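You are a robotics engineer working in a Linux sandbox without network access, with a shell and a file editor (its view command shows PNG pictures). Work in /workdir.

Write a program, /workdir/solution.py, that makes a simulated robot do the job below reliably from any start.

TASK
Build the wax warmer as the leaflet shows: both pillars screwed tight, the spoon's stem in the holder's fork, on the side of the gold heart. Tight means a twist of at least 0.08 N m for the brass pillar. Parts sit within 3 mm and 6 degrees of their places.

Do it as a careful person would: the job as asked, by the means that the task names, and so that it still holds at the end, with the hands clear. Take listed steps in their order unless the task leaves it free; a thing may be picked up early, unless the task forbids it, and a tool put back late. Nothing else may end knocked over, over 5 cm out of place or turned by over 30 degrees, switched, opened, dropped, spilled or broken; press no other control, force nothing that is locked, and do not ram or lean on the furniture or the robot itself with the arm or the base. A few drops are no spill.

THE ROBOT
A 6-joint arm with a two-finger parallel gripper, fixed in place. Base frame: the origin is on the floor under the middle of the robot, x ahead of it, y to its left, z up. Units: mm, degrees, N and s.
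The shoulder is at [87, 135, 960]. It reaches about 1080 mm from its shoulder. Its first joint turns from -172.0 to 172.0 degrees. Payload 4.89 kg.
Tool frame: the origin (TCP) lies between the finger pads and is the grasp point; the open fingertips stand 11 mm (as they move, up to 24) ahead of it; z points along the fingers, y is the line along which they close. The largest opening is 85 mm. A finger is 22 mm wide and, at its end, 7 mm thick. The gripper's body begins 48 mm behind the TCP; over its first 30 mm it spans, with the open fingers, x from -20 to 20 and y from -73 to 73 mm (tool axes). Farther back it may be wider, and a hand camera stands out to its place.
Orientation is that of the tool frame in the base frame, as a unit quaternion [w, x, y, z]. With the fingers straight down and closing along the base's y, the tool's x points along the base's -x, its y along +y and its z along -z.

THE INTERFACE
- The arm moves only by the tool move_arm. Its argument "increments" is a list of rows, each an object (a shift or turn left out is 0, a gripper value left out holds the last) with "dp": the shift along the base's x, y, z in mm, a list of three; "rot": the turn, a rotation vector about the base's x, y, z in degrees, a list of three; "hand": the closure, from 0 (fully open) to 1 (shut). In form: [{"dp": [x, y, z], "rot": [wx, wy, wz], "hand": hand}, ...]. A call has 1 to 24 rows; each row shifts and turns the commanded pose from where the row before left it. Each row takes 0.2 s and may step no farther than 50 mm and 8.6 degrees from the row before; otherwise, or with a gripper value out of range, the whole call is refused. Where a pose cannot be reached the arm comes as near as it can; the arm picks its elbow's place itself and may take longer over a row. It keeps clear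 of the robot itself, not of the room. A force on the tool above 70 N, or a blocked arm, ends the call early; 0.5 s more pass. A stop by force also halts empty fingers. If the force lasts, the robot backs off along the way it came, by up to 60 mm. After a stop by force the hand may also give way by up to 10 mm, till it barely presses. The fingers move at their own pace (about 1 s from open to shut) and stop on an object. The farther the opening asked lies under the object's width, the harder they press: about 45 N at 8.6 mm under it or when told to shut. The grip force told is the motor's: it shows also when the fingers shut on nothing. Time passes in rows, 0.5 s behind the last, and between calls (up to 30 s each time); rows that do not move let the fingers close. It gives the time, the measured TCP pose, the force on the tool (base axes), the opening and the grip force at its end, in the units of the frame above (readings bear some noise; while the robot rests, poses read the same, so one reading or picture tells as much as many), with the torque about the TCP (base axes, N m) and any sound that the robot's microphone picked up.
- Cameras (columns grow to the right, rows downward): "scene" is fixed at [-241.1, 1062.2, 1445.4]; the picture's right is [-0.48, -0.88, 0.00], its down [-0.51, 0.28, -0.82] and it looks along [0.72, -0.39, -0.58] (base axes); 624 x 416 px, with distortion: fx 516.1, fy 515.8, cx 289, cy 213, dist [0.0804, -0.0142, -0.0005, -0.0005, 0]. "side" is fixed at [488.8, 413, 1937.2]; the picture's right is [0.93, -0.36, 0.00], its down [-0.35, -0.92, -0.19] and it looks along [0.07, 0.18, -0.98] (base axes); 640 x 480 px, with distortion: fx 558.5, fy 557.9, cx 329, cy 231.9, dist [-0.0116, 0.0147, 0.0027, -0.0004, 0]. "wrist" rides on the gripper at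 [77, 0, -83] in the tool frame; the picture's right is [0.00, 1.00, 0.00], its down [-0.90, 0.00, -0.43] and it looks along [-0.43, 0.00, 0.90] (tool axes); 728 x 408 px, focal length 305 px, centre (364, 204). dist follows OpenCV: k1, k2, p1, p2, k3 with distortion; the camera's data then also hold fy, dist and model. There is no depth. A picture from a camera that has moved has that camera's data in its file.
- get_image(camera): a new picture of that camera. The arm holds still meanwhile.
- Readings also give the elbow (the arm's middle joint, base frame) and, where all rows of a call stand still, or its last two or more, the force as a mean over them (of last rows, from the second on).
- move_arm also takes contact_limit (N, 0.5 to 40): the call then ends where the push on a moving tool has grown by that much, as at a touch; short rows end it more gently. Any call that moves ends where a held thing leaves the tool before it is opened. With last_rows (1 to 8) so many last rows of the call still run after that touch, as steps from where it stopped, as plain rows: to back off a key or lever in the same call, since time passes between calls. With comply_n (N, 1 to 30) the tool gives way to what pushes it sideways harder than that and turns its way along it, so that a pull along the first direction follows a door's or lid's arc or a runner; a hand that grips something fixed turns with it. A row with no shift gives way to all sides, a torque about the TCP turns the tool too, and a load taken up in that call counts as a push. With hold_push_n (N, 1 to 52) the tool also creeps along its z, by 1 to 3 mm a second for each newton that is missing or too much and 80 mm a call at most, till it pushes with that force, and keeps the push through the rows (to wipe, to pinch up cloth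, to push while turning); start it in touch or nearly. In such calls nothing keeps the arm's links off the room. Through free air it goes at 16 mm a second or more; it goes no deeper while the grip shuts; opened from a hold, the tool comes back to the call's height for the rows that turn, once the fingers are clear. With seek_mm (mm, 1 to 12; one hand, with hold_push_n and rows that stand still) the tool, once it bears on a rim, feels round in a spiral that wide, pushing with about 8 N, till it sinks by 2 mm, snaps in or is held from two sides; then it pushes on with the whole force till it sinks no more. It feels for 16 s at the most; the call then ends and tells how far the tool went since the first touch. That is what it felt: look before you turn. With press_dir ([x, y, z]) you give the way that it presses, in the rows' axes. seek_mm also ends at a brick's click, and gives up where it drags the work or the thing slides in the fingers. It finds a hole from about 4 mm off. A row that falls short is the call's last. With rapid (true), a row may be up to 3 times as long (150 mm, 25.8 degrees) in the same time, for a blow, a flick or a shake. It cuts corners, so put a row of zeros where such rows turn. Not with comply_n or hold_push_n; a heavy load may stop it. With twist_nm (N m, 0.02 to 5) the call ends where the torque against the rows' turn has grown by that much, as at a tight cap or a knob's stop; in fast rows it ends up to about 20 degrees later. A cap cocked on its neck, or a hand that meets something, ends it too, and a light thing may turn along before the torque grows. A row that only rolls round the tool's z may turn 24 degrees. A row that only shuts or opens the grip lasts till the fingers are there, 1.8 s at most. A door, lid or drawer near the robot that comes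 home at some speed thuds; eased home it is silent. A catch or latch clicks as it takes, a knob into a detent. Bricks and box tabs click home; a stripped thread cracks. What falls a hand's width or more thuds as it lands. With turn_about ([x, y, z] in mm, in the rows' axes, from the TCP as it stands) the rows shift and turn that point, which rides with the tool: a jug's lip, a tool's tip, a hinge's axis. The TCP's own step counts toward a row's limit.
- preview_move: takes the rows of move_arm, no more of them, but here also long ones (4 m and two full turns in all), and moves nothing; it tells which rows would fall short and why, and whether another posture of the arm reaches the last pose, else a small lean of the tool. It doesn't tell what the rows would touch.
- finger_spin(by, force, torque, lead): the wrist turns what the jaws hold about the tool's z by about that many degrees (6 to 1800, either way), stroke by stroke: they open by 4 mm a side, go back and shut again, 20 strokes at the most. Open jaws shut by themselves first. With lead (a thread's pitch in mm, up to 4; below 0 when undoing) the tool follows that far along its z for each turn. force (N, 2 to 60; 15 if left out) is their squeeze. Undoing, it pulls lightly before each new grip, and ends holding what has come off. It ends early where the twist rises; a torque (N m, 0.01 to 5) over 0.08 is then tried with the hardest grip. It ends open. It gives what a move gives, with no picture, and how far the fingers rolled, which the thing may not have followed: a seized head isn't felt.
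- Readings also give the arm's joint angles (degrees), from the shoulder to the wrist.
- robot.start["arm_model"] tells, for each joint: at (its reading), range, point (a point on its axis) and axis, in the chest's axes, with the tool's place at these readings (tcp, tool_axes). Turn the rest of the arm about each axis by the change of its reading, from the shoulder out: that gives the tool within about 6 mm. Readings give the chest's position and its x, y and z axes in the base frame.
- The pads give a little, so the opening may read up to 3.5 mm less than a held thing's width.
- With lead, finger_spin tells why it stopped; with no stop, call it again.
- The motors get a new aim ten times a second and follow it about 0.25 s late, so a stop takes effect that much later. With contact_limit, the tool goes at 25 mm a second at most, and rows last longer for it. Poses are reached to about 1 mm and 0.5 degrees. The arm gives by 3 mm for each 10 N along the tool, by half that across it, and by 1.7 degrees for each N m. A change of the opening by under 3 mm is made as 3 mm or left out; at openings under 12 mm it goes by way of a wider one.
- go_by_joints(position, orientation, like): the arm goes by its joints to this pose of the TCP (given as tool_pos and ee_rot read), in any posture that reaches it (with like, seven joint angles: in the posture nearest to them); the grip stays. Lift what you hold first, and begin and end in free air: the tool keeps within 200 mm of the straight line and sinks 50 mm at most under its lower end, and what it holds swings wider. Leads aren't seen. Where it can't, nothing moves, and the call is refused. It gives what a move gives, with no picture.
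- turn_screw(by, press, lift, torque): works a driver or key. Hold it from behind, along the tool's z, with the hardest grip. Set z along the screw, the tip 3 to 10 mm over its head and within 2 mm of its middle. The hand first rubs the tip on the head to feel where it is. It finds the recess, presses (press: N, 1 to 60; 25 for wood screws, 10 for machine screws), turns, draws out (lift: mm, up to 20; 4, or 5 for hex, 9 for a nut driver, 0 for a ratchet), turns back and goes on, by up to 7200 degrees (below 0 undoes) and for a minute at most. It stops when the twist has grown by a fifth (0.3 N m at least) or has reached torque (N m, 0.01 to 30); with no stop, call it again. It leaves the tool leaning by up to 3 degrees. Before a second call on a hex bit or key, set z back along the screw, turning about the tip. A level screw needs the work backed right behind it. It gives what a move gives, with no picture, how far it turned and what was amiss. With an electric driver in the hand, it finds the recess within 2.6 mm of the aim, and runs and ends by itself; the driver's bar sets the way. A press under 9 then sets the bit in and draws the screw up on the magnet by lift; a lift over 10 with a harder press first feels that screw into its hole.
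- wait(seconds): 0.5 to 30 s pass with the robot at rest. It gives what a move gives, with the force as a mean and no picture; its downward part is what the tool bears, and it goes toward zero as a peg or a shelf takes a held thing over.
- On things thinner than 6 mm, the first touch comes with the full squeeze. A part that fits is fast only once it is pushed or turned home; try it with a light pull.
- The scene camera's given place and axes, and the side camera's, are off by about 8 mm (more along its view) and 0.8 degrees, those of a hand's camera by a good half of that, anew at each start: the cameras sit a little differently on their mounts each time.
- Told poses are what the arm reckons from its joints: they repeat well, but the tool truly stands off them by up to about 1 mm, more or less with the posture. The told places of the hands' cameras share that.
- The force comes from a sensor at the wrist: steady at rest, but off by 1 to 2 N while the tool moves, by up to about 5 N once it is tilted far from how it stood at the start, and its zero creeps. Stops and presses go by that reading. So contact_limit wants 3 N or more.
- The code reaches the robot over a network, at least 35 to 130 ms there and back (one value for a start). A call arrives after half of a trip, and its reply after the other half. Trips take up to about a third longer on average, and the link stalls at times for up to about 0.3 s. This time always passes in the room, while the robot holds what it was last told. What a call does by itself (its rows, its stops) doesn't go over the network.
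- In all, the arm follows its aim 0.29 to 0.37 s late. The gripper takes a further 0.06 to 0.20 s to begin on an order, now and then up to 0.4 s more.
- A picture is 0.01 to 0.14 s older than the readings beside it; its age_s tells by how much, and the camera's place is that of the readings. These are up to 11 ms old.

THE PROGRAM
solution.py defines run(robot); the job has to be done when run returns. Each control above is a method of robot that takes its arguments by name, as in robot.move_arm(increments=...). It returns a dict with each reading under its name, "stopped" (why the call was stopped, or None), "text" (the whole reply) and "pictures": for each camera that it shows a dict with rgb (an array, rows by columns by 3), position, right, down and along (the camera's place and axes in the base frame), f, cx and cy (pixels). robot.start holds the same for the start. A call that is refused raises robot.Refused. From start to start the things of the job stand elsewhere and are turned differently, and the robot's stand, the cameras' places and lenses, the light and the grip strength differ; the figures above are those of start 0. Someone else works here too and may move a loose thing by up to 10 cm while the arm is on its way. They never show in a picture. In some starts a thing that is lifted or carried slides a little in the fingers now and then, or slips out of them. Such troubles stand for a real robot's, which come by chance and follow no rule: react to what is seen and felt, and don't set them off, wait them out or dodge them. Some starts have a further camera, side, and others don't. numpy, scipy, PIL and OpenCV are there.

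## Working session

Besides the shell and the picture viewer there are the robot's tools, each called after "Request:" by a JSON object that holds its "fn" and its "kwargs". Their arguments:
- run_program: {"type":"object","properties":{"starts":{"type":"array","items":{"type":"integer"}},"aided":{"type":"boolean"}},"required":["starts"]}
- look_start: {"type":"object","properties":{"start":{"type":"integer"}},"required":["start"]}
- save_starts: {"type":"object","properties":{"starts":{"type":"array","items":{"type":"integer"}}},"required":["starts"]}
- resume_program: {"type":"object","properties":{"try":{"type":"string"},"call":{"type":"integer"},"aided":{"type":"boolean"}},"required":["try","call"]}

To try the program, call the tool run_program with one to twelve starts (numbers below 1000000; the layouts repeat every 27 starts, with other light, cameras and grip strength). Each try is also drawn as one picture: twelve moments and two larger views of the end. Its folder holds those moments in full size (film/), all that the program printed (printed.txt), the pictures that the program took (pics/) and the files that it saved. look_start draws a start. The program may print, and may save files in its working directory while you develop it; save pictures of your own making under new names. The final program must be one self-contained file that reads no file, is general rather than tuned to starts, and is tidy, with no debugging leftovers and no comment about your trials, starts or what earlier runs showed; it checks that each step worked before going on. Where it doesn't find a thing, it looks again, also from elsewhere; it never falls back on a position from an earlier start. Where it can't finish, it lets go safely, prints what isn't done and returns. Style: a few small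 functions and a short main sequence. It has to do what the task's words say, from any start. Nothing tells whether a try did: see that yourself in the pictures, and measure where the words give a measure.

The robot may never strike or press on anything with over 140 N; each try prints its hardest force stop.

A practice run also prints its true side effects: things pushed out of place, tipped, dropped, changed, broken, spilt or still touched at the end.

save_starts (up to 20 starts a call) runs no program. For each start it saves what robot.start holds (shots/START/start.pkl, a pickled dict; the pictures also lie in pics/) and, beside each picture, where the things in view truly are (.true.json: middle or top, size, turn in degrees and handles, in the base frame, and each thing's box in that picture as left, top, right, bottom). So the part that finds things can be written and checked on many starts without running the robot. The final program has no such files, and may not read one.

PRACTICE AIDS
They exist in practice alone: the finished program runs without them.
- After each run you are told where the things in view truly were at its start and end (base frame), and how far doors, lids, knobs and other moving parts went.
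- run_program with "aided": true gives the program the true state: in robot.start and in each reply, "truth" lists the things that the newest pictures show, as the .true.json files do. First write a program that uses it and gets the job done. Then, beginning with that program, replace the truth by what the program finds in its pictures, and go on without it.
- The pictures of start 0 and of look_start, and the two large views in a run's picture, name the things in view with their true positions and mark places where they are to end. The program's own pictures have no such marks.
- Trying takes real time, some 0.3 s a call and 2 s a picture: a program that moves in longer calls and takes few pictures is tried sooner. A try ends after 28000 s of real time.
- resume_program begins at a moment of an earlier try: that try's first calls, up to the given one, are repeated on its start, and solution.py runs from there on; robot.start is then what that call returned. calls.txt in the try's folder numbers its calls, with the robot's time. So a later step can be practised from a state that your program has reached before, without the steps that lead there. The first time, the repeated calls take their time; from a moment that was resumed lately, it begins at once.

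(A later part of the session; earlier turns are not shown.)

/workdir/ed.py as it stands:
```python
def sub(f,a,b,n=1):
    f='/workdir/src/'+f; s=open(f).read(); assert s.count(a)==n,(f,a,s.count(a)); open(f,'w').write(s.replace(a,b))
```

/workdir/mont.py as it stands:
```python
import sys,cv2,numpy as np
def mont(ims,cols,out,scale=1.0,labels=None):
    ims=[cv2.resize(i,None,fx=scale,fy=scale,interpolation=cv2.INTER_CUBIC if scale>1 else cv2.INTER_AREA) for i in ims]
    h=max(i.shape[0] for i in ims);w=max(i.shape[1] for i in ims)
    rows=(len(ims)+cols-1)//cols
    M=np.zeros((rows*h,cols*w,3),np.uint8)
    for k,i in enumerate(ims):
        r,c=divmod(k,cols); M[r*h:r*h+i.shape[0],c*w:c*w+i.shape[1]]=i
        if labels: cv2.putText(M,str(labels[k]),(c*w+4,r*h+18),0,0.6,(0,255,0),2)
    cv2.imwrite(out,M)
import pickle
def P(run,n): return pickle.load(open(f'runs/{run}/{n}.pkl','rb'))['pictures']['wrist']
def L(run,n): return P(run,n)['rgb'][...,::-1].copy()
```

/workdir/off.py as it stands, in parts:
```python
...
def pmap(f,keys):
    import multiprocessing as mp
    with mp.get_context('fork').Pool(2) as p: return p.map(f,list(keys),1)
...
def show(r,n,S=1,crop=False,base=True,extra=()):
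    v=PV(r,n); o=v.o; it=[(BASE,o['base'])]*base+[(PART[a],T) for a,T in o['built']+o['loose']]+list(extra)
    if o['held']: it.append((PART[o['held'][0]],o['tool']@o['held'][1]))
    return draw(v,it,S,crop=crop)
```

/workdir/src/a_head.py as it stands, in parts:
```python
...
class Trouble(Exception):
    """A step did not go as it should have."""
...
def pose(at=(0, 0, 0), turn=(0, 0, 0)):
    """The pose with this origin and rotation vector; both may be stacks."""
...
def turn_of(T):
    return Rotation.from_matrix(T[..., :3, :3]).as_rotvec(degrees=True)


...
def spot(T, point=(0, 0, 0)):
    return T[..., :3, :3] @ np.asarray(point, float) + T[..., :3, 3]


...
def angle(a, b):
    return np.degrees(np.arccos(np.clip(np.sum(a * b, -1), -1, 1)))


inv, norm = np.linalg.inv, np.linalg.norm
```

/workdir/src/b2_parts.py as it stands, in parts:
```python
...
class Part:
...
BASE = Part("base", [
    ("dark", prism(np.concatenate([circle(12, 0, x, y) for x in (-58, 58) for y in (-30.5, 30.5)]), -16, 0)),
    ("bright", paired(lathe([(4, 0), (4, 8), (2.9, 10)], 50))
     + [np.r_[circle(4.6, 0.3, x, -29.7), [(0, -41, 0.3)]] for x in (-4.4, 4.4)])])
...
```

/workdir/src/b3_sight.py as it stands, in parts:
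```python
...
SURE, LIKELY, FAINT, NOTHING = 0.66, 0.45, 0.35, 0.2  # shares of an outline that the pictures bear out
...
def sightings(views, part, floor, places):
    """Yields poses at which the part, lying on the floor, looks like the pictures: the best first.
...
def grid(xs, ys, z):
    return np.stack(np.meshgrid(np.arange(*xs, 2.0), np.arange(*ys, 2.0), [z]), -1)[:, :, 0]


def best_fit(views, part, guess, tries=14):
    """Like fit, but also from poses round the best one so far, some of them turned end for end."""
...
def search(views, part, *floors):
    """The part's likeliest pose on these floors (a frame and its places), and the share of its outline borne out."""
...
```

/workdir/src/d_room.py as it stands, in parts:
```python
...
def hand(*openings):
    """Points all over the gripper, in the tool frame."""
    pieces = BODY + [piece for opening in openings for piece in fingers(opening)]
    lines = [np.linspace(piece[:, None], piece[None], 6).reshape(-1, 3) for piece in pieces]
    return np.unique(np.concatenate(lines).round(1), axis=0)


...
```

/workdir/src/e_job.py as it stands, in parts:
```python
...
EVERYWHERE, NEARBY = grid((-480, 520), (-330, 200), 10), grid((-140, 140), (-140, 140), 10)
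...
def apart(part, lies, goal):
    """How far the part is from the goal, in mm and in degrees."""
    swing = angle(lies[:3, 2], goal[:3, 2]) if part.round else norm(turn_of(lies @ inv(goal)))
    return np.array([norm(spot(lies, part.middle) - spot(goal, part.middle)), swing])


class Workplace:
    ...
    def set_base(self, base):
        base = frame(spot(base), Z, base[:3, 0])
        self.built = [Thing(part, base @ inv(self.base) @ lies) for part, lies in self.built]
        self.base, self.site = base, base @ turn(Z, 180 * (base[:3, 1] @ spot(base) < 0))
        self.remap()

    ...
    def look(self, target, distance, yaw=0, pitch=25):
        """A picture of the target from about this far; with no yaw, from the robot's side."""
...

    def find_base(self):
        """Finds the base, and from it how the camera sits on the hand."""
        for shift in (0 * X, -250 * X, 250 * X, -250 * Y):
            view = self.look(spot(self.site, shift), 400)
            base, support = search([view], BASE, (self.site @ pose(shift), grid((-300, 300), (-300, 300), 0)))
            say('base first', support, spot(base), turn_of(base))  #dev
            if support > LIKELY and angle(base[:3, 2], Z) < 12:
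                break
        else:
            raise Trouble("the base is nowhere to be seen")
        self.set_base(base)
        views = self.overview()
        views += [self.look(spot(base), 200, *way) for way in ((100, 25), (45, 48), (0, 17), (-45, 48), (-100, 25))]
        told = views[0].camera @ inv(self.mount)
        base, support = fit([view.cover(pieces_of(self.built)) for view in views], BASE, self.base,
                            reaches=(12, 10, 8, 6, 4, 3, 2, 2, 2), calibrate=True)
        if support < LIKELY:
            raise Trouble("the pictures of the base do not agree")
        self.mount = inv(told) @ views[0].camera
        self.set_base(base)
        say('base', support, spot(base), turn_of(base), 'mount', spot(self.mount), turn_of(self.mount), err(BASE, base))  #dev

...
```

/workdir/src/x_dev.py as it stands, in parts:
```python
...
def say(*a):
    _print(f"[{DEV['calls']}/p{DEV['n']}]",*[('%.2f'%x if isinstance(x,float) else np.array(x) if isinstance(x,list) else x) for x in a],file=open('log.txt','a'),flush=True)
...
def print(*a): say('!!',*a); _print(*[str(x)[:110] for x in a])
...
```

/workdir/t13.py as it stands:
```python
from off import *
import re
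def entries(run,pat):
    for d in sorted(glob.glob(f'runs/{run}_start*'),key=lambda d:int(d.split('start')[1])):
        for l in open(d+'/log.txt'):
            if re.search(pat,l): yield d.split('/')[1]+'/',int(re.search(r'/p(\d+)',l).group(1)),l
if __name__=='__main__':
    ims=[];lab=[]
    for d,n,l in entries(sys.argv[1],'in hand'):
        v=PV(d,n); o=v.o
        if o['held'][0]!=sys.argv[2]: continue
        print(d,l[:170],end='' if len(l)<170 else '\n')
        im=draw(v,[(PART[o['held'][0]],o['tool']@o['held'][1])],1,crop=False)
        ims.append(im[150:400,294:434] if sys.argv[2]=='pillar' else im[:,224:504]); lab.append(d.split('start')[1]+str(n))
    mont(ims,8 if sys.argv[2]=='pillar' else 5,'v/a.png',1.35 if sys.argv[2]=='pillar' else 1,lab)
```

Request:
{"fn": "run_program", "kwargs": {"starts": [14,15,16,17,18,19,20,21,22,23,24,25], "aided": true}}

```text
start 14: the program ran to its end; ended at 803 s after 505 calls; force stops 0; side effects: none; picture: runs/021_start14/film.png
truly, at the start (base frame, mm): tea light middle [488.0, 767.0, 767.0], turned 140.0 degrees; brass spoon holder middle [691.0, 585.0, 773.0], turned -45.0 degrees; copper melting spoon middle [764.0, 454.0, 761.0], turned -88.0 degrees; brass pillar middle [378.0, 788.0, 769.0], turned -115.0 degrees; brass pillar middle [518.0, 810.0, 769.0], turned -15.0 degrees
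truly, at the end (base frame, mm): tea light middle [563.0, 689.0, 778.0], turned 20.0 degrees; brass spoon holder middle [561.0, 688.0, 836.0], turned -45.0 degrees; copper melting spoon middle [532.0, 658.0, 833.0], turned -45.0 degrees; brass pillar middle [527.0, 725.0, 808.0], turned -141.0 degrees; brass pillar middle [598.0, 654.0, 808.0], turned 159.0 degrees; iron warmer base middle [563.0, 689.0, 772.0], turned -45.0 degrees; wax warmer board middle [562.0, 689.0, 762.0], turned -45.0 degrees; glitter jar middle [829.0, 694.0, 806.0], turned -45.0 degrees; ink dauber middle [806.0, 779.0, 809.0], turned -45.0 degrees; desk middle drawer middle [511.0, 634.0, 641.0], slid to 0.0 (shut 0.0, open 330.0); memo block middle [735.0, 906.0, 780.0], turned -45.0 degrees; memo block middle [680.0, 960.0, 785.0], turned -45.0 degrees; note tray middle [707.0, 933.0, 777.0], turned -45.0 degrees; paint bottle middle [868.0, 842.0, 828.0], turned -45.0 degrees; paint bottle middle [914.0, 672.0, 828.0], turned -45.0 degrees; tool carousel turntable middle [891.0, 757.0, 800.0], turned to -0.0 degrees (shut 0.0, open 360.0)
truly, parts that move: desk middle drawer slides from 0 (shut) to 330 (open) mm: 0 at the start, 0 to 0 on the way, 0 at the end; tool carousel turntable turns from 0 (shut) to 360 (open) degrees: -0 at the start, -0 to -0 on the way, -0 at the end; desk top left drawer slides from 0 (shut) to 330 (open) mm: 0 at the start, 0 to 0 on the way, 0 at the end; desk top right drawer slides from 0 (shut) to 330 (open) mm: 0 at the start, 0 to 0 on the way, 0 at the end
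The spoon: stopped in row 12: the held thing left the tool; the commanded pose is now the measured one.
The spoon: stopped in row 1: the held thing left the tool; the commanded pose is now the measured one.
The wax warmer is built.
calls 505 pics 94

start 15: the program ran to its end; ended at 694 s after 372 calls; force stops 0; side effects: none; picture: runs/021_start15/film.png
truly, at the start (base frame, mm): tea light middle [289.0, 829.0, 767.0], turned -45.0 degrees; brass spoon holder middle [656.0, 550.0, 773.0], turned -45.0 degrees; copper melting spoon middle [784.0, 456.0, 760.0], turned -83.0 degrees; brass pillar middle [515.0, 525.0, 766.0], turned 176.0 degrees; brass pillar middle [370.0, 879.0, 769.0], turned 88.0 degrees
truly, at the end (base frame, mm): tea light middle [527.0, 654.0, 778.0], turned -133.0 degrees; brass spoon holder middle [525.0, 653.0, 836.0], turned -45.0 degrees; copper melting spoon middle [495.0, 623.0, 833.0], turned -46.0 degrees; brass pillar middle [562.0, 619.0, 808.0], turned -79.0 degrees; brass pillar middle [491.0, 690.0, 808.0], turned 175.0 degrees; iron warmer base middle [526.0, 654.0, 772.0], turned -45.0 degrees; wax warmer board middle [527.0, 654.0, 762.0], turned -45.0 degrees; glitter jar middle [793.0, 659.0, 806.0], turned -45.0 degrees; ink dauber middle [771.0, 744.0, 809.0], turned -45.0 degrees; memo block middle [699.0, 870.0, 780.0], turned -45.0 degrees; memo block middle [645.0, 925.0, 785.0], turned -45.0 degrees; note tray middle [672.0, 898.0, 777.0], turned -45.0 degrees; paint bottle middle [833.0, 806.0, 828.0], turned -45.0 degrees; paint bottle middle [878.0, 636.0, 828.0], turned -45.0 degrees; tool carousel turntable middle [856.0, 721.0, 800.0], turned to -0.0 degrees (shut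 0.0, open 360.0)
truly, parts that move: tool carousel turntable turns from 0 (shut) to 360 (open) degrees: -0 at the start, -0 to -0 on the way, -0 at the end; desk bottom left drawer slides from 0 (shut) to 330 (open) mm: 0 at the start, 0 to 0 on the way, 0 at the end
The wax warmer is built.
calls 372 pics 70

start 16: the program ran to its end; ended at 857 s after 504 calls; force stops 0; side effects: none; picture: runs/021_start16/film.png
truly, at the start (base frame, mm): tea light middle [611.0, 789.0, 764.0], turned 50.0 degrees; brass spoon holder middle [667.0, 524.0, 771.0], turned 98.0 degrees; copper melting spoon middle [791.0, 446.0, 757.0], turned -70.0 degrees; brass pillar middle [375.0, 829.0, 769.0], turned -6.0 degrees; brass pillar middle [427.0, 632.0, 760.0], turned -142.0 degrees
truly, at the end (base frame, mm): tea light middle [561.0, 690.0, 778.0], turned -4.0 degrees; brass spoon holder middle [560.0, 688.0, 836.0], turned -45.0 degrees; copper melting spoon middle [530.0, 658.0, 833.0], turned -44.0 degrees; brass pillar middle [597.0, 654.0, 808.0], turned 167.0 degrees; brass pillar middle [526.0, 725.0, 808.0], turned -96.0 degrees; iron warmer base middle [562.0, 690.0, 772.0], turned -45.0 degrees; wax warmer board middle [562.0, 690.0, 762.0], turned -45.0 degrees; glitter jar middle [828.0, 695.0, 806.0], turned -45.0 degrees; ink dauber middle [806.0, 780.0, 809.0], turned -45.0 degrees; memo block middle [734.0, 906.0, 780.0], turned -45.0 degrees; memo block middle [680.0, 961.0, 785.0], turned -45.0 degrees; note tray middle [707.0, 934.0, 777.0], turned -45.0 degrees; paint bottle middle [868.0, 842.0, 828.0], turned -45.0 degrees; paint bottle middle [913.0, 672.0, 828.0], turned -45.0 degrees; tool carousel turntable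 middle [891.0, 757.0, 800.0], turned to -0.0 degrees (shut 0.0, open 360.0)
truly, parts that move: desk middle drawer slides from 0 (shut) to 330 (open) mm: 0 at the start, 0 to 0 on the way, 0 at the end; tool carousel turntable turns from 0 (shut) to 360 (open) degrees: -0 at the start, -0 to -0 on the way, -0 at the end
The pillar: stopped in row 4: the held thing left the tool; the commanded pose is now the measured one.
The pillar: stopped in row 5: the held thing left the tool; the commanded pose is now the measured one.
The wax warmer is built.
calls 504 pics 94

start 17: the program ran to its end; ended at 688 s after 370 calls; force stops 0; side effects: none; picture: runs/021_start17/film.png
truly, at the start (base frame, mm): tea light middle [461.0, 528.0, 767.0], turned 2.0 degrees; brass spoon holder middle [681.0, 473.0, 773.0], turned 128.0 degrees; copper melting spoon middle [802.0, 343.0, 757.0], turned 29.0 degrees; brass pillar middle [327.0, 686.0, 769.0], turned 166.0 degrees; brass pillar middle [419.0, 660.0, 769.0], turned 164.0 degrees
truly, at the end (base frame, mm): tea light middle [527.0, 584.0, 778.0], turned -86.0 degrees; brass spoon holder middle [525.0, 582.0, 836.0], turned -45.0 degrees; copper melting spoon middle [496.0, 552.0, 833.0], turned -45.0 degrees; brass pillar middle [491.0, 620.0, 808.0], turned 114.0 degrees; brass pillar middle [562.0, 549.0, 808.0], turned -37.0 degrees; iron warmer base middle [527.0, 584.0, 772.0], turned -45.0 degrees; wax warmer board middle [527.0, 584.0, 762.0], turned -45.0 degrees; glitter jar middle [793.0, 589.0, 806.0], turned -45.0 degrees; ink dauber middle [770.0, 674.0, 809.0], turned -45.0 degrees; desk middle drawer middle [475.0, 528.0, 641.0], slid to 0.0 (shut 0.0, open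 330.0); memo block middle [699.0, 800.0, 780.0], turned -45.0 degrees; memo block middle [645.0, 854.0, 785.0], turned -45.0 degrees; note tray middle [671.0, 828.0, 777.0], turned -45.0 degrees; paint bottle middle [833.0, 736.0, 828.0], turned -45.0 degrees; paint bottle middle [878.0, 566.0, 828.0], turned -45.0 degrees; tool carousel turntable middle [855.0, 651.0, 800.0], turned to -0.0 degrees (shut 0.0, open 360.0)
truly, parts that move: tool carousel turntable turns from 0 (shut) to 360 (open) degrees: -0 at the start, -0 to -0 on the way, -0 at the end; task lamp head turns from 0 (shut) to 100 (open) degrees: 33 at the start, 33 to 33 on the way, 33 at the end; desk middle drawer slides from 0 (shut) to 330 (open) mm: 0 at the start, 0 to 0 on the way, 0 at the end; desk top left drawer slides from 0 (shut) to 330 (open) mm: 0 at the start, 0 to 0 on the way, 0 at the end; desk top right drawer slides from 0 (shut) to 330 (open) mm: 0 at the start, 0 to 0 on the way, 0 at the end
The wax warmer is built.
calls 370 pics 70

start 18: the program ran to its end; ended at 14 s after 10 calls; force stops 0; side effects: none; picture: runs/021_start18/film.png
truly, at the start (base frame, mm): tea light middle [607.0, 518.0, 767.0], turned -110.0 degrees; brass spoon holder middle [721.0, 464.0, 771.0], turned 43.0 degrees; copper melting spoon middle [897.0, 439.0, 759.0], turned 124.0 degrees; brass pillar middle [492.0, 718.0, 769.0], turned 29.0 degrees; brass pillar middle [501.0, 659.0, 769.0], turned -50.0 degrees
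truly, at the end (base frame, mm): tea light middle [607.0, 518.0, 767.0], turned -110.0 degrees; brass spoon holder middle [721.0, 464.0, 771.0], turned 43.0 degrees; copper melting spoon middle [897.0, 439.0, 759.0], turned 124.0 degrees; brass pillar middle [492.0, 718.0, 769.0], turned 29.0 degrees; brass pillar middle [501.0, 659.0, 769.0], turned -50.0 degrees; wax warmer leaflet middle [500.0, 1038.0, 883.0], turned -45.0 degrees
truly, parts that move: desk top left drawer slides from 0 (shut) to 330 (open) mm: 0 at the start, 0 to 0 on the way, 0 at the end
Not done: tea light, pillar, pillar, holder, spoon (there is no room to look from).
calls 10 pics 2

start 19: the program ran to its end; ended at 724 s after 404 calls; force stops 0; side effects: none; picture: runs/021_start19/film.png
truly, at the start (base frame, mm): tea light middle [470.0, 583.0, 767.0], turned -87.0 degrees; brass spoon holder middle [727.0, 479.0, 773.0], turned -45.0 degrees; copper melting spoon middle [888.0, 388.0, 757.0], turned 132.0 degrees; brass pillar middle [452.0, 716.0, 769.0], turned -127.0 degrees; brass pillar middle [488.0, 675.0, 769.0], turned -177.0 degrees
truly, at the end (base frame, mm): tea light middle [597.0, 584.0, 778.0], turned 174.0 degrees; brass spoon holder middle [596.0, 582.0, 836.0], turned -45.0 degrees; copper melting spoon middle [567.0, 552.0, 833.0], turned -45.0 degrees; brass pillar middle [562.0, 618.0, 808.0], turned 154.0 degrees; brass pillar middle [633.0, 548.0, 808.0], turned -166.0 degrees; iron warmer base middle [598.0, 583.0, 772.0], turned -45.0 degrees; wax warmer board middle [598.0, 583.0, 762.0], turned -45.0 degrees; glitter jar middle [864.0, 588.0, 806.0], turned -45.0 degrees; ink dauber middle [841.0, 673.0, 809.0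], turned -45.0 degrees; desk middle drawer middle [546.0, 528.0, 641.0], slid to 0.0 (shut 0.0, open 330.0); memo block middle [770.0, 800.0, 780.0], turned -45.0 degrees; memo block middle [716.0, 854.0, 785.0], turned -45.0 degrees; note tray middle [742.0, 827.0, 777.0], turned -45.0 degrees; paint bottle middle [904.0, 736.0, 828.0], turned -45.0 degrees; paint bottle middle [949.0, 566.0, 828.0], turned -45.0 degrees; tool carousel turntable middle [926.0, 651.0, 800.0], turned to -0.0 degrees (shut 0.0, open 360.0)
truly, parts that move: desk middle drawer slides from 0 (shut) to 330 (open) mm: 0 at the start, 0 to 0 on the way, 0 at the end; tool carousel turntable turns from 0 (shut) to 360 (open) degrees: -0 at the start, -0 to -0 on the way, -0 at the end; desk top left drawer slides from 0 (shut) to 330 (open) mm: 0 at the start, 0 to 0 on the way, 0 at the end
The wax warmer is built.
calls 404 pics 74

start 20: the program ran to its end; ended at 687 s after 421 calls; force stops 0; side effects: none; picture: runs/021_start20/film.png
truly, at the start (base frame, mm): tea light middle [386.0, 696.0, 767.0], turned 112.0 degrees; brass spoon holder middle [663.0, 418.0, 765.0], turned -46.0 degrees; copper melting spoon middle [838.0, 340.0, 763.0], turned 36.0 degrees; brass pillar middle [479.0, 754.0, 769.0], turned -12.0 degrees; brass pillar middle [638.0, 728.0, 760.0], turned -99.0 degrees; iron warmer base middle [597.0, 583.0, 772.0], turned -45.0 degrees; wax warmer board middle [597.0, 583.0, 762.0], turned -45.0 degrees
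truly, at the end (base frame, mm): tea light middle [598.0, 583.0, 778.0], turned 43.0 degrees; brass spoon holder middle [596.0, 581.0, 836.0], turned -45.0 degrees; copper melting spoon middle [567.0, 552.0, 833.0], turned -45.0 degrees; brass pillar middle [562.0, 619.0, 808.0], turned 166.0 degrees; brass pillar middle [633.0, 548.0, 808.0], turned 99.0 degrees; iron warmer base middle [598.0, 583.0, 772.0], turned -45.0 degrees; wax warmer board middle [597.0, 583.0, 762.0], turned -45.0 degrees; glitter jar middle [864.0, 588.0, 806.0], turned -45.0 degrees; ink dauber middle [841.0, 673.0, 809.0], turned -45.0 degrees; memo block middle [770.0, 800.0, 780.0], turned -45.0 degrees; memo block middle [716.0, 854.0, 785.0], turned -45.0 degrees; note tray middle [742.0, 827.0, 777.0], turned -45.0 degrees; paint bottle middle [904.0, 736.0, 828.0], turned -45.0 degrees; paint bottle middle [949.0, 566.0, 828.0], turned -45.0 degrees; tool carousel turntable middle [926.0, 651.0, 800.0], turned to -0.0 degrees (shut 0.0, open 360.0)
truly, parts that move: tool carousel turntable turns from 0 (shut) to 360 (open) degrees: -0 at the start, -0 to -0 on the way, -0 at the end; desk bottom left drawer slides from 0 (shut) to 330 (open) mm: 0 at the start, 0 to 0 on the way, 0 at the end
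The tea light: it has moved.
The wax warmer is built.
calls 421 pics 81

start 21: the program ran to its end; ended at 868 s after 522 calls; force stops 0; side effects: none; picture: runs/021_start21/film.png
truly, at the start (base frame, mm): tea light middle [782.0, 451.0, 767.0], turned -77.0 degrees; brass spoon holder middle [698.0, 388.0, 771.0], turned -45.0 degrees; copper melting spoon middle [818.0, 316.0, 763.0], turned 103.0 degrees; brass pillar middle [540.0, 429.0, 766.0], turned -84.0 degrees; brass pillar middle [605.0, 646.0, 766.0], turned 97.0 degrees
truly, at the end (base frame, mm): tea light middle [597.0, 513.0, 778.0], turned -155.0 degrees; brass spoon holder middle [596.0, 511.0, 836.0], turned -45.0 degrees; copper melting spoon middle [565.0, 481.0, 833.0], turned -45.0 degrees; brass pillar middle [633.0, 477.0, 808.0], turned 155.0 degrees; brass pillar middle [562.0, 548.0, 808.0], turned 151.0 degrees; iron warmer base middle [597.0, 513.0, 772.0], turned -45.0 degrees; wax warmer board middle [598.0, 513.0, 762.0], turned -45.0 degrees; glitter jar middle [864.0, 518.0, 806.0], turned -45.0 degrees; ink dauber middle [841.0, 603.0, 809.0], turned -45.0 degrees; memo block middle [770.0, 729.0, 780.0], turned -45.0 degrees; memo block middle [716.0, 783.0, 785.0], turned -45.0 degrees; note tray middle [742.0, 757.0, 777.0], turned -45.0 degrees; paint bottle middle [904.0, 665.0, 828.0], turned -45.0 degrees; paint bottle middle [949.0, 495.0, 828.0], turned -45.0 degrees; tool carousel turntable middle [926.0, 580.0, 800.0], turned to -0.0 degrees (shut 0.0, open 360.0)
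truly, parts that move: tool carousel turntable turns from 0 (shut) to 360 (open) degrees: -0 at the start, -0 to -0 on the way, -0 at the end
The holder: stopped in row 10: the held thing left the tool; the commanded pose is now the measured one.
The holder: stopped in row 3: the held thing left the tool; the commanded pose is now the measured one.
The spoon: stopped in row 5: the held thing left the tool; the commanded pose is now the measured one.
The wax warmer is built.
calls 522 pics 100

start 22: the program ran to its end; ended at 709 s after 409 calls; force stops 0; side effects: none; picture: runs/021_start22/film.png
truly, at the start (base frame, mm): tea light middle [470.0, 569.0, 767.0], turned 146.0 degrees; brass spoon holder middle [762.0, 373.0, 773.0], turned -45.0 degrees; copper melting spoon middle [829.0, 229.0, 761.0], turned -125.0 degrees; brass pillar middle [447.0, 668.0, 769.0], turned -29.0 degrees; brass pillar middle [651.0, 582.0, 769.0], turned -31.0 degrees
truly, at the end (base frame, mm): tea light middle [633.0, 478.0, 778.0], turned -47.0 degrees; brass spoon holder middle [631.0, 476.0, 836.0], turned -45.0 degrees; copper melting spoon middle [601.0, 446.0, 833.0], turned -44.0 degrees; brass pillar middle [598.0, 513.0, 808.0], turned 161.0 degrees; brass pillar middle [668.0, 442.0, 808.0], turned -127.0 degrees; iron warmer base middle [633.0, 478.0, 772.0], turned -45.0 degrees; wax warmer board middle [633.0, 477.0, 762.0], turned -45.0 degrees; glitter jar middle [899.0, 482.0, 806.0], turned -45.0 degrees; ink dauber middle [877.0, 567.0, 809.0], turned -45.0 degrees; memo block middle [805.0, 694.0, 780.0], turned -45.0 degrees; memo block middle [751.0, 748.0, 785.0], turned -45.0 degrees; note tray middle [778.0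, 721.0, 777.0], turned -45.0 degrees; paint bottle middle [939.0, 629.0, 828.0], turned -45.0 degrees; paint bottle middle [984.0, 459.0, 828.0], turned -45.0 degrees; tool carousel turntable middle [962.0, 544.0, 800.0], turned to -0.0 degrees (shut 0.0, open 360.0)
truly, parts that move: tool carousel turntable turns from 0 (shut) to 360 (open) degrees: -0 at the start, -0 to -0 on the way, -0 at the end; desk top left drawer slides from 0 (shut) to 330 (open) mm: 0 at the start, 0 to 0 on the way, 0 at the end; desk bottom left drawer slides from 0 (shut) to 330 (open) mm: 0 at the start, 0 to 0 on the way, 0 at the end
The wax warmer is built.
calls 409 pics 75

start 23: the program ran to its end; ended at 765 s after 460 calls; force stops 0; side effects: none; picture: runs/021_start23/film.png
truly, at the start (base frame, mm): tea light middle [648.0, 750.0, 764.0], turned -116.0 degrees; brass spoon holder middle [708.0, 528.0, 773.0], turned 179.0 degrees; copper melting spoon middle [804.0, 397.0, 762.0], turned 85.0 degrees; brass pillar middle [484.0, 603.0, 760.0], turned -115.0 degrees; brass pillar middle [561.0, 758.0, 769.0], turned 179.0 degrees; iron warmer base middle [598.0, 654.0, 772.0], turned -45.0 degrees
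truly, at the end (base frame, mm): tea light middle [598.0, 655.0, 778.0], turned -137.0 degrees; brass spoon holder middle [596.0, 653.0, 836.0], turned -45.0 degrees; copper melting spoon middle [567.0, 623.0, 833.0], turned -45.0 degrees; brass pillar middle [562.0, 690.0, 808.0], turned -12.0 degrees; brass pillar middle [633.0, 619.0, 808.0], turned -156.0 degrees; iron warmer base middle [598.0, 655.0, 772.0], turned -45.0 degrees; wax warmer board middle [598.0, 654.0, 762.0], turned -45.0 degrees; glitter jar middle [864.0, 659.0, 806.0], turned -45.0 degrees; ink dauber middle [841.0, 744.0, 809.0], turned -45.0 degrees; desk middle drawer middle [546.0, 599.0, 641.0], slid to 0.0 (shut 0.0, open 330.0); memo block middle [770.0, 870.0, 780.0], turned -45.0 degrees; memo block middle [716.0, 925.0, 785.0], turned -45.0 degrees; note tray middle [742.0, 898.0, 777.0], turned -45.0 degrees; paint bottle middle [904.0, 806.0, 828.0], turned -45.0 degrees; paint bottle middle [949.0, 636.0, 828.0], turned -45.0 degrees; tool carousel turntable middle [926.0, 721.0, 800.0], turned to -0.0 degrees (shut 0.0, open 360.0)
truly, parts that move: desk middle drawer slides from 0 (shut) to 330 (open) mm: 0 at the start, 0 to 0 on the way, 0 at the end; tool carousel turntable turns from 0 (shut) to 360 (open) degrees: -0 at the start, -0 to -0 on the way, -0 at the end
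The wax warmer is built.
calls 460 pics 82

start 24: the program ran to its end; ended at 708 s after 375 calls; force stops 0; side effects: none; picture: runs/021_start24/film.png
truly, at the start (base frame, mm): tea light middle [687.0, 680.0, 767.0], turned 40.0 degrees; brass spoon holder middle [727.0, 550.0, 773.0], turned -45.0 degrees; copper melting spoon middle [707.0, 422.0, 764.0], turned 22.0 degrees; brass pillar middle [391.0, 825.0, 769.0], turned 67.0 degrees; brass pillar middle [562.0, 478.0, 760.0], turned 72.0 degrees
truly, at the end (base frame, mm): tea light middle [597.0, 655.0, 778.0], turned -46.0 degrees; brass spoon holder middle [596.0, 654.0, 836.0], turned -45.0 degrees; copper melting spoon middle [567.0, 624.0, 833.0], turned -45.0 degrees; brass pillar middle [562.0, 690.0, 808.0], turned 161.0 degrees; brass pillar middle [633.0, 619.0, 808.0], turned -168.0 degrees; iron warmer base middle [597.0, 655.0, 772.0], turned -45.0 degrees; wax warmer board middle [597.0, 654.0, 762.0], turned -45.0 degrees; glitter jar middle [864.0, 659.0, 806.0], turned -45.0 degrees; ink dauber middle [841.0, 744.0, 809.0], turned -45.0 degrees; memo block middle [770.0, 870.0, 780.0], turned -45.0 degrees; memo block middle [716.0, 925.0, 785.0], turned -45.0 degrees; note tray middle [742.0, 898.0, 777.0], turned -45.0 degrees; paint bottle middle [904.0, 806.0, 828.0], turned -45.0 degrees; paint bottle middle [949.0, 636.0, 828.0], turned -45.0 degrees; tool carousel turntable middle [926.0, 721.0, 800.0], turned to -0.0 degrees (shut 0.0, open 360.0)
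truly, parts that move: tool carousel turntable turns from 0 (shut) to 360 (open) degrees: -0 at the start, -0 to -0 on the way, -0 at the end; desk bottom left drawer slides from 0 (shut) to 330 (open) mm: 0 at the start, 0 to 0 on the way, 0 at the end; desk top right drawer slides from 0 (shut) to 330 (open) mm: 0 at the start, 0 to 0 on the way, 0 at the end
The wax warmer is built.
calls 375 pics 70

start 25: the program ran to its end; ended at 749 s after 418 calls; force stops 0; side effects: none; picture: runs/021_start25/film.png
truly, at the start (base frame, mm): tea light middle [453.0, 488.0, 767.0], turned -49.0 degrees; brass spoon holder middle [709.0, 319.0, 773.0], turned -131.0 degrees; copper melting spoon middle [806.0, 213.0, 759.0], turned 135.0 degrees; brass pillar middle [524.0, 396.0, 769.0], turned 148.0 degrees; brass pillar middle [372.0, 616.0, 769.0], turned -146.0 degrees; iron warmer base middle [598.0, 442.0, 772.0], turned -45.0 degrees; wax warmer board middle [598.0, 442.0, 762.0], turned -45.0 degrees; glitter jar middle [864.0, 447.0, 806.0], turned -45.0 degrees; ink dauber middle [841.0, 532.0, 809.0], turned -45.0 degrees
truly, at the end (base frame, mm): tea light middle [598.0, 442.0, 778.0], turned -111.0 degrees; brass spoon holder middle [596.0, 440.0, 836.0], turned -45.0 degrees; copper melting spoon middle [567.0, 411.0, 833.0], turned -45.0 degrees; brass pillar middle [633.0, 407.0, 808.0], turned -43.0 degrees; brass pillar middle [562.0, 478.0, 808.0], turned 155.0 degrees; iron warmer base middle [598.0, 442.0, 772.0], turned -45.0 degrees; wax warmer board middle [597.0, 442.0, 762.0], turned -45.0 degrees; glitter jar middle [864.0, 447.0, 806.0], turned -45.0 degrees; ink dauber middle [841.0, 532.0, 809.0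], turned -45.0 degrees; memo block middle [770.0, 658.0, 780.0], turned -45.0 degrees; memo block middle [716.0, 713.0, 785.0], turned -45.0 degrees; note tray middle [742.0, 686.0, 777.0], turned -45.0 degrees; paint bottle middle [904.0, 594.0, 828.0], turned -45.0 degrees; paint bottle middle [949.0, 424.0, 828.0], turned -45.0 degrees; tool carousel turntable middle [926.0, 509.0, 800.0], turned to -0.0 degrees (shut 0.0, open 360.0)
truly, parts that move: tool carousel turntable turns from 0 (shut) to 360 (open) degrees: -0 at the start, -0 to -0 on the way, -0 at the end; desk top right drawer slides from 0 (shut) to 330 (open) mm: 0 at the start, 0 to 0 on the way, 0 at the end
The holder: stopped in row 5: the held thing left the tool; the commanded pose is now the measured one.
The wax warmer is built.
calls 418 pics 80
```

```bash
cd /workdir; python3 sm.py 021; cat runs/021_start18/log.txt | cut -c1-200; grep -h "base first" runs/02*/log.txt runs/019*/log.txt | cut -c1-90; python3 -c "
from off import *
mont([show('021_start18',n) for n in (1,2)],2,'v/a.png',1)"
```

```text
14 rounds 12313 | min insp 0.71 rej [0.21, 0.18] | last look 0.69 | hand 0.73 | survey 0.69 | base 0.78 | seeks 0 staged 1 minplan 23
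15 rounds 12211 | min insp 0.61 rej [] | last look 0.58 | hand 0.65 | survey 0.60 | base 0.81 | seeks 1 staged 0 minplan 19
16 rounds 24211 | min insp 0.60 rej [0.12, 0.11] | last look 0.62 | hand 0.67 | survey 0.57 | base 0.82 | seeks 3 staged 1 minplan 20
17 rounds 12211 | min insp 0.61 rej [] | last look 0.78 | hand 0.70 | survey 0.68 | base 0.85 | seeks 1 staged 0 minplan 23
18 rounds  | min insp 1.00 rej [] | last look 1.00 | hand 1.00 | survey 1.00 | base 1.00 | seeks 0 staged 0 minplan 99
19 rounds 12311 | min insp 0.63 rej [] | last look 0.65 | hand 0.63 | survey 0.64 | base 0.85 | seeks 1 staged 1 minplan 23
20 rounds 22211 | min insp 0.70 rej [0.38] | last look 0.10 | hand 0.59 | survey 0.72 | base 0.77 | seeks 0 staged 0 minplan 18
21 rounds 12232 | min insp 0.63 rej [0.25, 0.22, 0.2] | last look 0.57 | hand 0.69 | survey 0.70 | base 0.79 | seeks 0 staged 0 minplan 15
22 rounds 22211 | min insp 0.67 rej [] | last look 0.60 | hand 0.66 | survey 0.67 | base 0.81 | seeks 1 staged 0 minplan 20
23 rounds 23311 | min insp 0.71 rej [] | last look 0.58 | hand 0.74 | survey 0.72 | base 0.79 | seeks 1 staged 3 minplan 22
24 rounds 12211 | min insp 0.62 rej [] | last look 0.72 | hand 0.59 | survey 0.69 | base 0.81 | seeks 2 staged 0 minplan 22
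25 rounds 12221 | min insp 0.58 rej [0.26] | last look 0.67 | hand 0.76 | survey 0.66 | base 0.85 | seeks 0 staged 0 minplan 19
[4/p1] base first 0.68 [568.75 989.84 770.25] [ -5.59  12.51 -35.29]
[8/p2] base first 0.63 [ 463.67 1036.56  781.83] [ -4.05   6.82 -62.99]
[8/p2] !! Not done: tea light, pillar, pillar, holder, spoon (there is no room to look from).
[4/p1] base first 0.90 [605.75 651.96 766.48] [ -0.37  -0.22 -44.71]
[4/p1] base first 0.86 [638.28 613.41 771.89] [  0.19  -2.52 -45.02]
[4/p1] base first 0.85 [559.98 694.44 770.15] [ -0.09   0.37 -44.67]
[4/p1] base first 0.68 [531.15 647.75 779.68] [  1.66  -4.39 -45.16]
[4/p1] base first 0.96 [557.1  690.4  784.87] [ -0.48  -0.78 -45.11]
[4/p1] base first 0.81 [531.36 579.56 774.89] [  0.54  -3.08 -44.86]
[4/p1] base first 0.68 [568.75 989.84 770.25] [ -5.59  12.51 -35.29]
[8/p2] base first 0.63 [ 463.67 1036.56  781.83] [ -4.05   6.82 -62.99]
[4/p1] base first 0.83 [599.87 581.13 779.16] [  1.61   0.71 -44.51]
[4/p1] base first 0.67 [600.39 579.82 776.03] [  2.34  -6.85 -44.85]
[4/p1] base first 0.83 [599.85 512.74 768.81] [  0.84   0.7  -45.35]
[4/p1] base first 0.87 [642.69 477.56 772.63] [  0.27  -0.4  -44.61]
[4/p1] base first 0.80 [597.37 652.23 781.94] [  0.71  -0.4  -45.19]
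[4/p1] base first 0.79 [600.32 659.83 775.87] [  0.49  -1.58 -45.69]
[4/p1] base first 0.81 [602.19 434.67 779.59] [  0.36  -0.78 -45.45]
[4/p1] base first 0.88 [630.77 619.11 785.1 ] [ -1.04  -0.52 -45.18]
[4/p1] base first 0.89 [704.31 540.89 776.63] [ -0.51  -1.24 -45.37]
[4/p1] base first 0.90 [568.15 687.09 765.2 ] [ -0.01  -0.66 -45.19]
[4/p1] base first 0.84 [562.   622.07 780.17] [  0.83  -1.88 -44.88]
[4/p1] base first 0.83 [457.49 577.66 774.67] [  1.1   -0.33 -45.28]
[4/p1] base first 0.86 [529.23 580.03 773.33] [  0.06  -0.56 -44.78]
[4/p1] base first 0.73 [559.09 546.95 782.78] [ -1.52  -6.44 -44.17]
[4/p1] base first 0.50 [1072.07  462.58  767.92] [18.3  12.82 65.55]
[8/p2] base first 0.61 [838.7  846.23 791.72] [  3.21  22.96 125.62]
[12/p3] base first 0.51 [1060.16  432.68  789.79] [-15.97  13.44  18.68]
[16/p4] base first 0.94 [599.76 509.19 768.35] [ -1.05  -0.05 -44.87]
[4/p1] base first 0.89 [638.13 613.25 772.54] [ -0.24  -2.48 -44.98]
[4/p1] base first 0.91 [706.96 544.88 779.31] [  0.48  -0.15 -45.4 ]
[4/p1] base first 0.86 [634.   617.81 773.98] [ -0.15  -0.21 -44.82]
[4/p1] base first 0.83 [561.85 548.02 778.18] [ -0.17  -3.67 -44.78]
```

View /workdir/v/a.png

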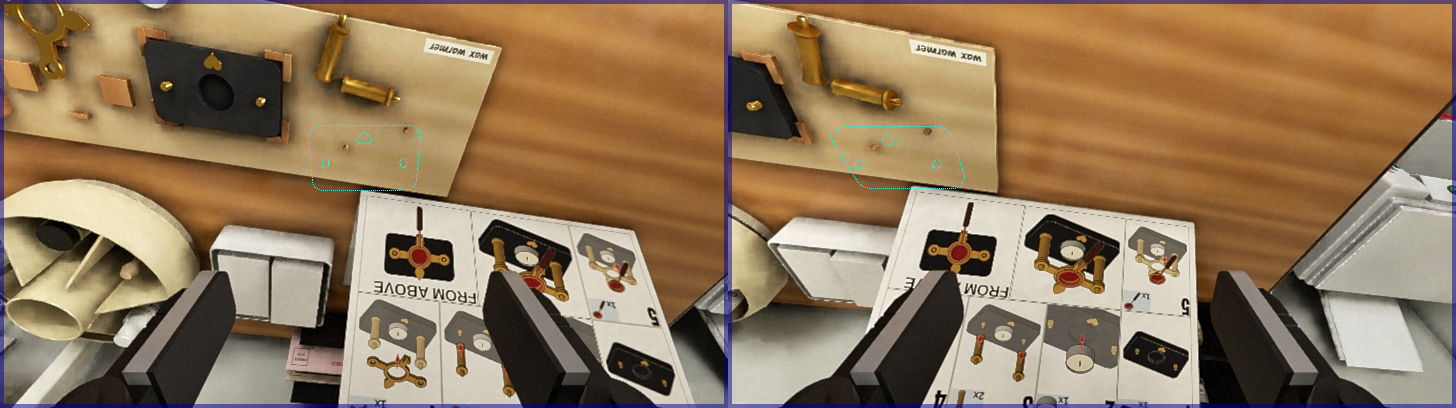

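```bash
cd /workdir && python3 - <<'EOF'
from ed import sub
sub('e_job.py','''    def find_base(self):
        """Finds the base, and from it how the camera sits on the hand."""
        for shift in (0 * X, -250 * X, 250 * X, -250 * Y):
            view = self.look(spot(self.site, shift), 400)
            base, support = search([view], BASE, (self.site @ pose(shift), grid((-300, 300), (-300, 300), 0)))
            say('base first', support, spot(base), turn_of(base))  #dev
            if support > LIKELY and angle(base[:3, 2], Z) < 12:
                break
        else:
            raise Trouble("the base is nowhere to be seen")
        self.set_base(base)
''','''    def spot_base(self):
        """The base's rough pose. Two pictures must agree on it, which rules out its prints on the leaflet."""
        for shift in (0 * X, -200 * Y, 250 * X, -250 * X):
            with suppress(Trouble):
                views = [self.look(spot(self.site, shift + side * X), 400) for side in (-90, 90)]
                for guess in islice(sightings(views, BASE, self.site @ pose(shift), EVERYWHERE), 10):
                    (first, support), (second, more) = (best_fit([view], BASE, guess) for view in views)
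                    say('base first', support, more, spot(first), turn_of(first), apart(BASE, first, second))  #dev
                    if min(support, more) > LIKELY and all(apart(BASE, first, second) < [30, 12]):
                        return first if support > more else second
        raise Trouble("the base is nowhere to be seen")

    def find_base(self):
        """Finds the base, and from it how the camera sits on the hand."""
        self.set_base(self.spot_base())
''')
EOF
cat > t20.py <<'EOF'
from t14 import *
def one(k):
    d,ns=k; vs=[PV(d,n) for n in ns]; site=vs[0].o['site']; out=f'{d[:11]:11s}{ns}'; t0=time.time()
    tb=[t for v in vs for t in v.o['truth'] if t['name'].endswith('base')]
    for i,g in enumerate(islice(sightings(vs,BASE,site,EVERYWHERE),6)):
        (a,qa),(b,qb)=(best_fit([v],BASE,g) for v in vs); ap=apart(BASE,a,b); real=bool(tb) and norm(spot(a)[:2]-tb[0]['centre'][:2])<40
        if real or min(qa,qb)>.35: out+=f' | {i} {"REAL" if real else "false"} {qa:.2f} {qb:.2f} {ap.round(0)}'
    return out+' %.0fs'%(time.time()-t0)
if __name__=='__main__':
    K=[('021_start18',(1,2)),('019_start6',(1,2)),('019_start6',(1,3)),('019_start6',(1,4))]+[(d.split('/')[1],(1,n)) for d in sorted(glob.glob('runs/02[01]_*')+glob.glob('runs/019_*')) for n in (2,) if not d.endswith(('1_start18','9_start6'))]
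    for l in pmap(one,K): print(l)
EOF
python3 t20.py
```

```text
021_start18(1, 2) | 0 false 0.75 0.58 [59. 66.] | 1 REAL 0.87 0.72 [16.  3.] | 2 false 0.50 0.37 [44. 43.] | 3 false 0.74 0.50 [ 75. 166.] 4s
019_start6 (1, 2) | 0 REAL 0.89 0.88 [3. 2.] | 2 false 0.70 0.36 [ 58. 159.] | 4 false 0.70 0.38 [ 27. 178.] 5s
019_start6 (1, 3) | 0 REAL 0.89 0.88 [1. 0.] | 1 false 0.36 0.53 [29. 57.] | 3 REAL 0.39 0.35 [ 25. 179.] 10s
019_start6 (1, 4) | 1 REAL 0.89 0.85 [1. 1.] | 4 REAL 0.39 0.34 [ 13. 180.] 7s
019_start0 (1, 2) | 0 REAL 0.88 0.94 [3. 1.] | 1 false 0.54 0.36 [ 64. 165.] | 5 REAL 0.56 0.94 [  6. 180.] 6s
019_start1 (1, 2) | 1 false 0.38 0.54 [21. 20.] | 2 REAL 0.89 0.87 [3. 2.] | 5 false 0.49 0.40 [ 48. 179.] 4s
019_start10(1, 2) | 0 false 0.36 0.39 [ 30. 170.] | 1 false 0.41 0.36 [ 60. 169.] | 2 REAL 0.91 0.93 [1. 1.] | 4 false 0.51 0.40 [35. 56.] 4s
019_start11(1, 2) | 0 false 0.57 0.36 [37. 38.] | 2 REAL 0.84 0.91 [2. 2.] | 3 false 0.45 0.41 [ 28. 168.] 4s
019_start12(1, 2) | 1 false 0.43 0.50 [ 52. 172.] | 3 false 0.47 0.48 [ 47. 102.] | 4 REAL 0.83 0.91 [2. 2.] 4s
019_start3 (1, 2) | 1 REAL 0.85 0.89 [1. 1.] | 3 false 0.41 0.42 [13. 35.] 4s
019_start4 (1, 2) | 0 false 0.44 0.45 [ 36. 172.] | 1 REAL 0.73 0.84 [3. 7.] | 2 false 0.52 0.38 [10. 52.] | 4 false 0.47 0.53 [ 28. 101.] 4s
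019_start5 (1, 2) | 0 false 0.46 0.42 [106. 145.] | 2 false 0.43 0.52 [ 44. 166.] | 4 false 0.44 0.42 [ 72. 137.] 4s
019_start7 (1, 2) | 0 false 0.63 0.47 [ 23. 164.] | 1 REAL 0.91 0.86 [3. 1.] | 3 false 0.50 0.44 [40. 53.] | 4 false 0.57 0.35 [ 23. 121.] 4s
019_start8 (1, 2) | 1 REAL 0.86 0.89 [1. 1.] | 2 false 0.63 0.68 [ 16. 179.] | 4 false 0.41 0.42 [ 20. 176.] 4s
019_start9 (1, 2) | 3 REAL 0.83 0.90 [4. 4.] 4s
020_start13(1, 2) | 0 false 0.59 0.60 [ 33. 117.] | 1 REAL 0.90 0.92 [2. 0.] | 2 false 0.45 0.55 [105.  25.] 4s
020_start6 (1, 2) | 0 REAL 0.87 0.89 [4. 3.] | 2 false 0.66 0.48 [51. 94.] | 4 false 0.68 0.44 [ 22. 155.] 4s
021_start14(1, 2) | 1 REAL 0.85 0.87 [2. 0.] | 3 false 0.40 0.55 [65. 61.] | 5 false 0.43 0.44 [19. 14.] 4s
021_start15(1, 2) | 1 false 0.46 0.60 [ 52. 169.] | 2 false 0.51 0.48 [86. 40.] | 3 REAL 0.68 0.86 [2. 5.] | 5 false 0.46 0.51 [43. 67.] 4s
021_start16(1, 2) | 0 REAL 0.96 0.94 [3. 1.] | 2 REAL 0.38 0.32 [ 15. 173.] | 4 REAL 0.96 0.16 [ 50. 169.] 4s
021_start17(1, 2) | 2 false 0.50 0.51 [ 62. 180.] 4s
021_start19(1, 2) | 0 REAL 0.83 0.88 [1. 1.] | 1 false 0.45 0.54 [20. 70.] | 5 false 0.42 0.40 [ 46. 173.] 4s
021_start20(1, 2) | 1 false 0.52 0.55 [17. 28.] | 2 false 0.60 0.51 [34. 64.] | 3 false 0.58 0.37 [ 40. 174.] | 4 REAL 0.69 0.79 [2. 7.] 3s
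021_start21(1, 2) | 0 false 0.42 0.48 [ 24. 142.] | 1 false 0.54 0.54 [ 41. 148.] | 2 REAL 0.83 0.86 [1. 0.] | 4 false 0.63 0.54 [42. 95.] 4s
021_start22(1, 2) | 0 REAL 0.87 0.82 [2. 1.] | 1 false 0.48 0.35 [41. 38.] | 3 false 0.41 0.35 [ 29. 179.] | 4 false 0.40 0.59 [14. 43.] | 5 REAL 0.41 0.34 [17. 85.] 4s
021_start23(1, 2) | 0 false 0.51 0.37 [13. 31.] | 2 REAL 0.81 0.89 [2. 1.] | 3 false 0.47 0.58 [63. 21.] | 4 false 0.37 0.36 [68. 60.] | 5 false 0.48 0.57 [ 27. 172.] 3s
021_start24(1, 2) | 1 REAL 0.79 0.89 [3. 2.] | 3 false 0.51 0.53 [30. 23.] | 4 false 0.52 0.42 [59. 28.] 4s
021_start25(1, 2) | 0 false 0.57 0.56 [11. 31.] | 1 false 0.56 0.53 [ 49. 168.] | 3 REAL 0.82 0.89 [1. 0.] | 4 false 0.46 0.37 [30. 45.] 4s
```

```bash
cd /workdir && cat > t20.py <<'EOF'
from t14 import *
DARK=Part('base',BASE.looks[:1])
def one(k):
    d,ns=k; vs=[PV(d,n) for n in ns]; site=vs[0].o['site']; out=f'{d[:11]:11s}'; t0=time.time()
    tb=[t for v in vs for t in v.o['truth'] if t['name'].endswith('base')][0]['centre']
    for P,G in product((BASE,DARK),(EVERYWHERE,grid((-300,300),(-300,300),0))):
        r=[i for i,g in enumerate(islice(sightings(vs,P,site,G),40)) if norm(spot(g)[:2]-tb[:2])<25]
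        out+=f' {r[0] if r else None}'
    return out+f' off {spot(inv(site),tb)[:2].round()}'
if __name__=='__main__':
    K=[('021_start18',(1,2)),('019_start6',(1,2)),('019_start6',(1,3)),('019_start6',(1,4))]+[(d.split('/')[1],(1,n)) for d in sorted(glob.glob('runs/02[01]_*')+glob.glob('runs/019_*')) for n in (2,) if not d.endswith(('1_start18','9_start6'))]
    for l in pmap(one,K): print(l)
EOF
python3 t20.py
```

```text
021_start18 1 5 5 8 off [163. -82.]
019_start6  0 1 3 7 off [-16.   9.]
019_start6  0 0 0 2 off [-16.   9.]
019_start6  1 1 3 9 off [-16.   9.]
019_start0  0 0 0 0 off [20. 40.]
019_start1  2 3 3 5 off [-82. -66.]
019_start10 2 0 1 1 off [33. -4.]
019_start11 2 2 3 11 off [  9. -16.]
019_start12 4 1 3 2 off [ 34. -88.]
019_start3  1 0 1 1 off [124. -19.]
019_start4  1 0 3 3 off [   3. -104.]
019_start5  None None None None off [ -33. -202.]
019_start7  1 0 2 1 off [154. -39.]
019_start8  1 0 3 4 off [ 26. -42.]
019_start9  3 2 4 4 off [ -44. -107.]
020_start13 1 0 2 1 off [-15. -74.]
020_start6  0 1 3 7 off [-16.   9.]
021_start14 1 0 6 2 off [165. -83.]
021_start15 3 2 4 5 off [  24. -116.]
021_start16 0 0 1 2 off [-25.  36.]
021_start17 10 5 8 8 off [ -98. -104.]
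021_start19 0 0 2 1 off [160. -70.]
021_start20 4 4 4 1 off [ 28. -77.]
021_start21 2 1 0 1 off [147.  -5.]
021_start22 0 0 0 1 off [99. -3.]
021_start23 2 0 3 2 off [ 74. -77.]
021_start24 1 0 2 0 off [-11. -44.]
021_start25 3 3 4 3 off [ 40. -50.]
```

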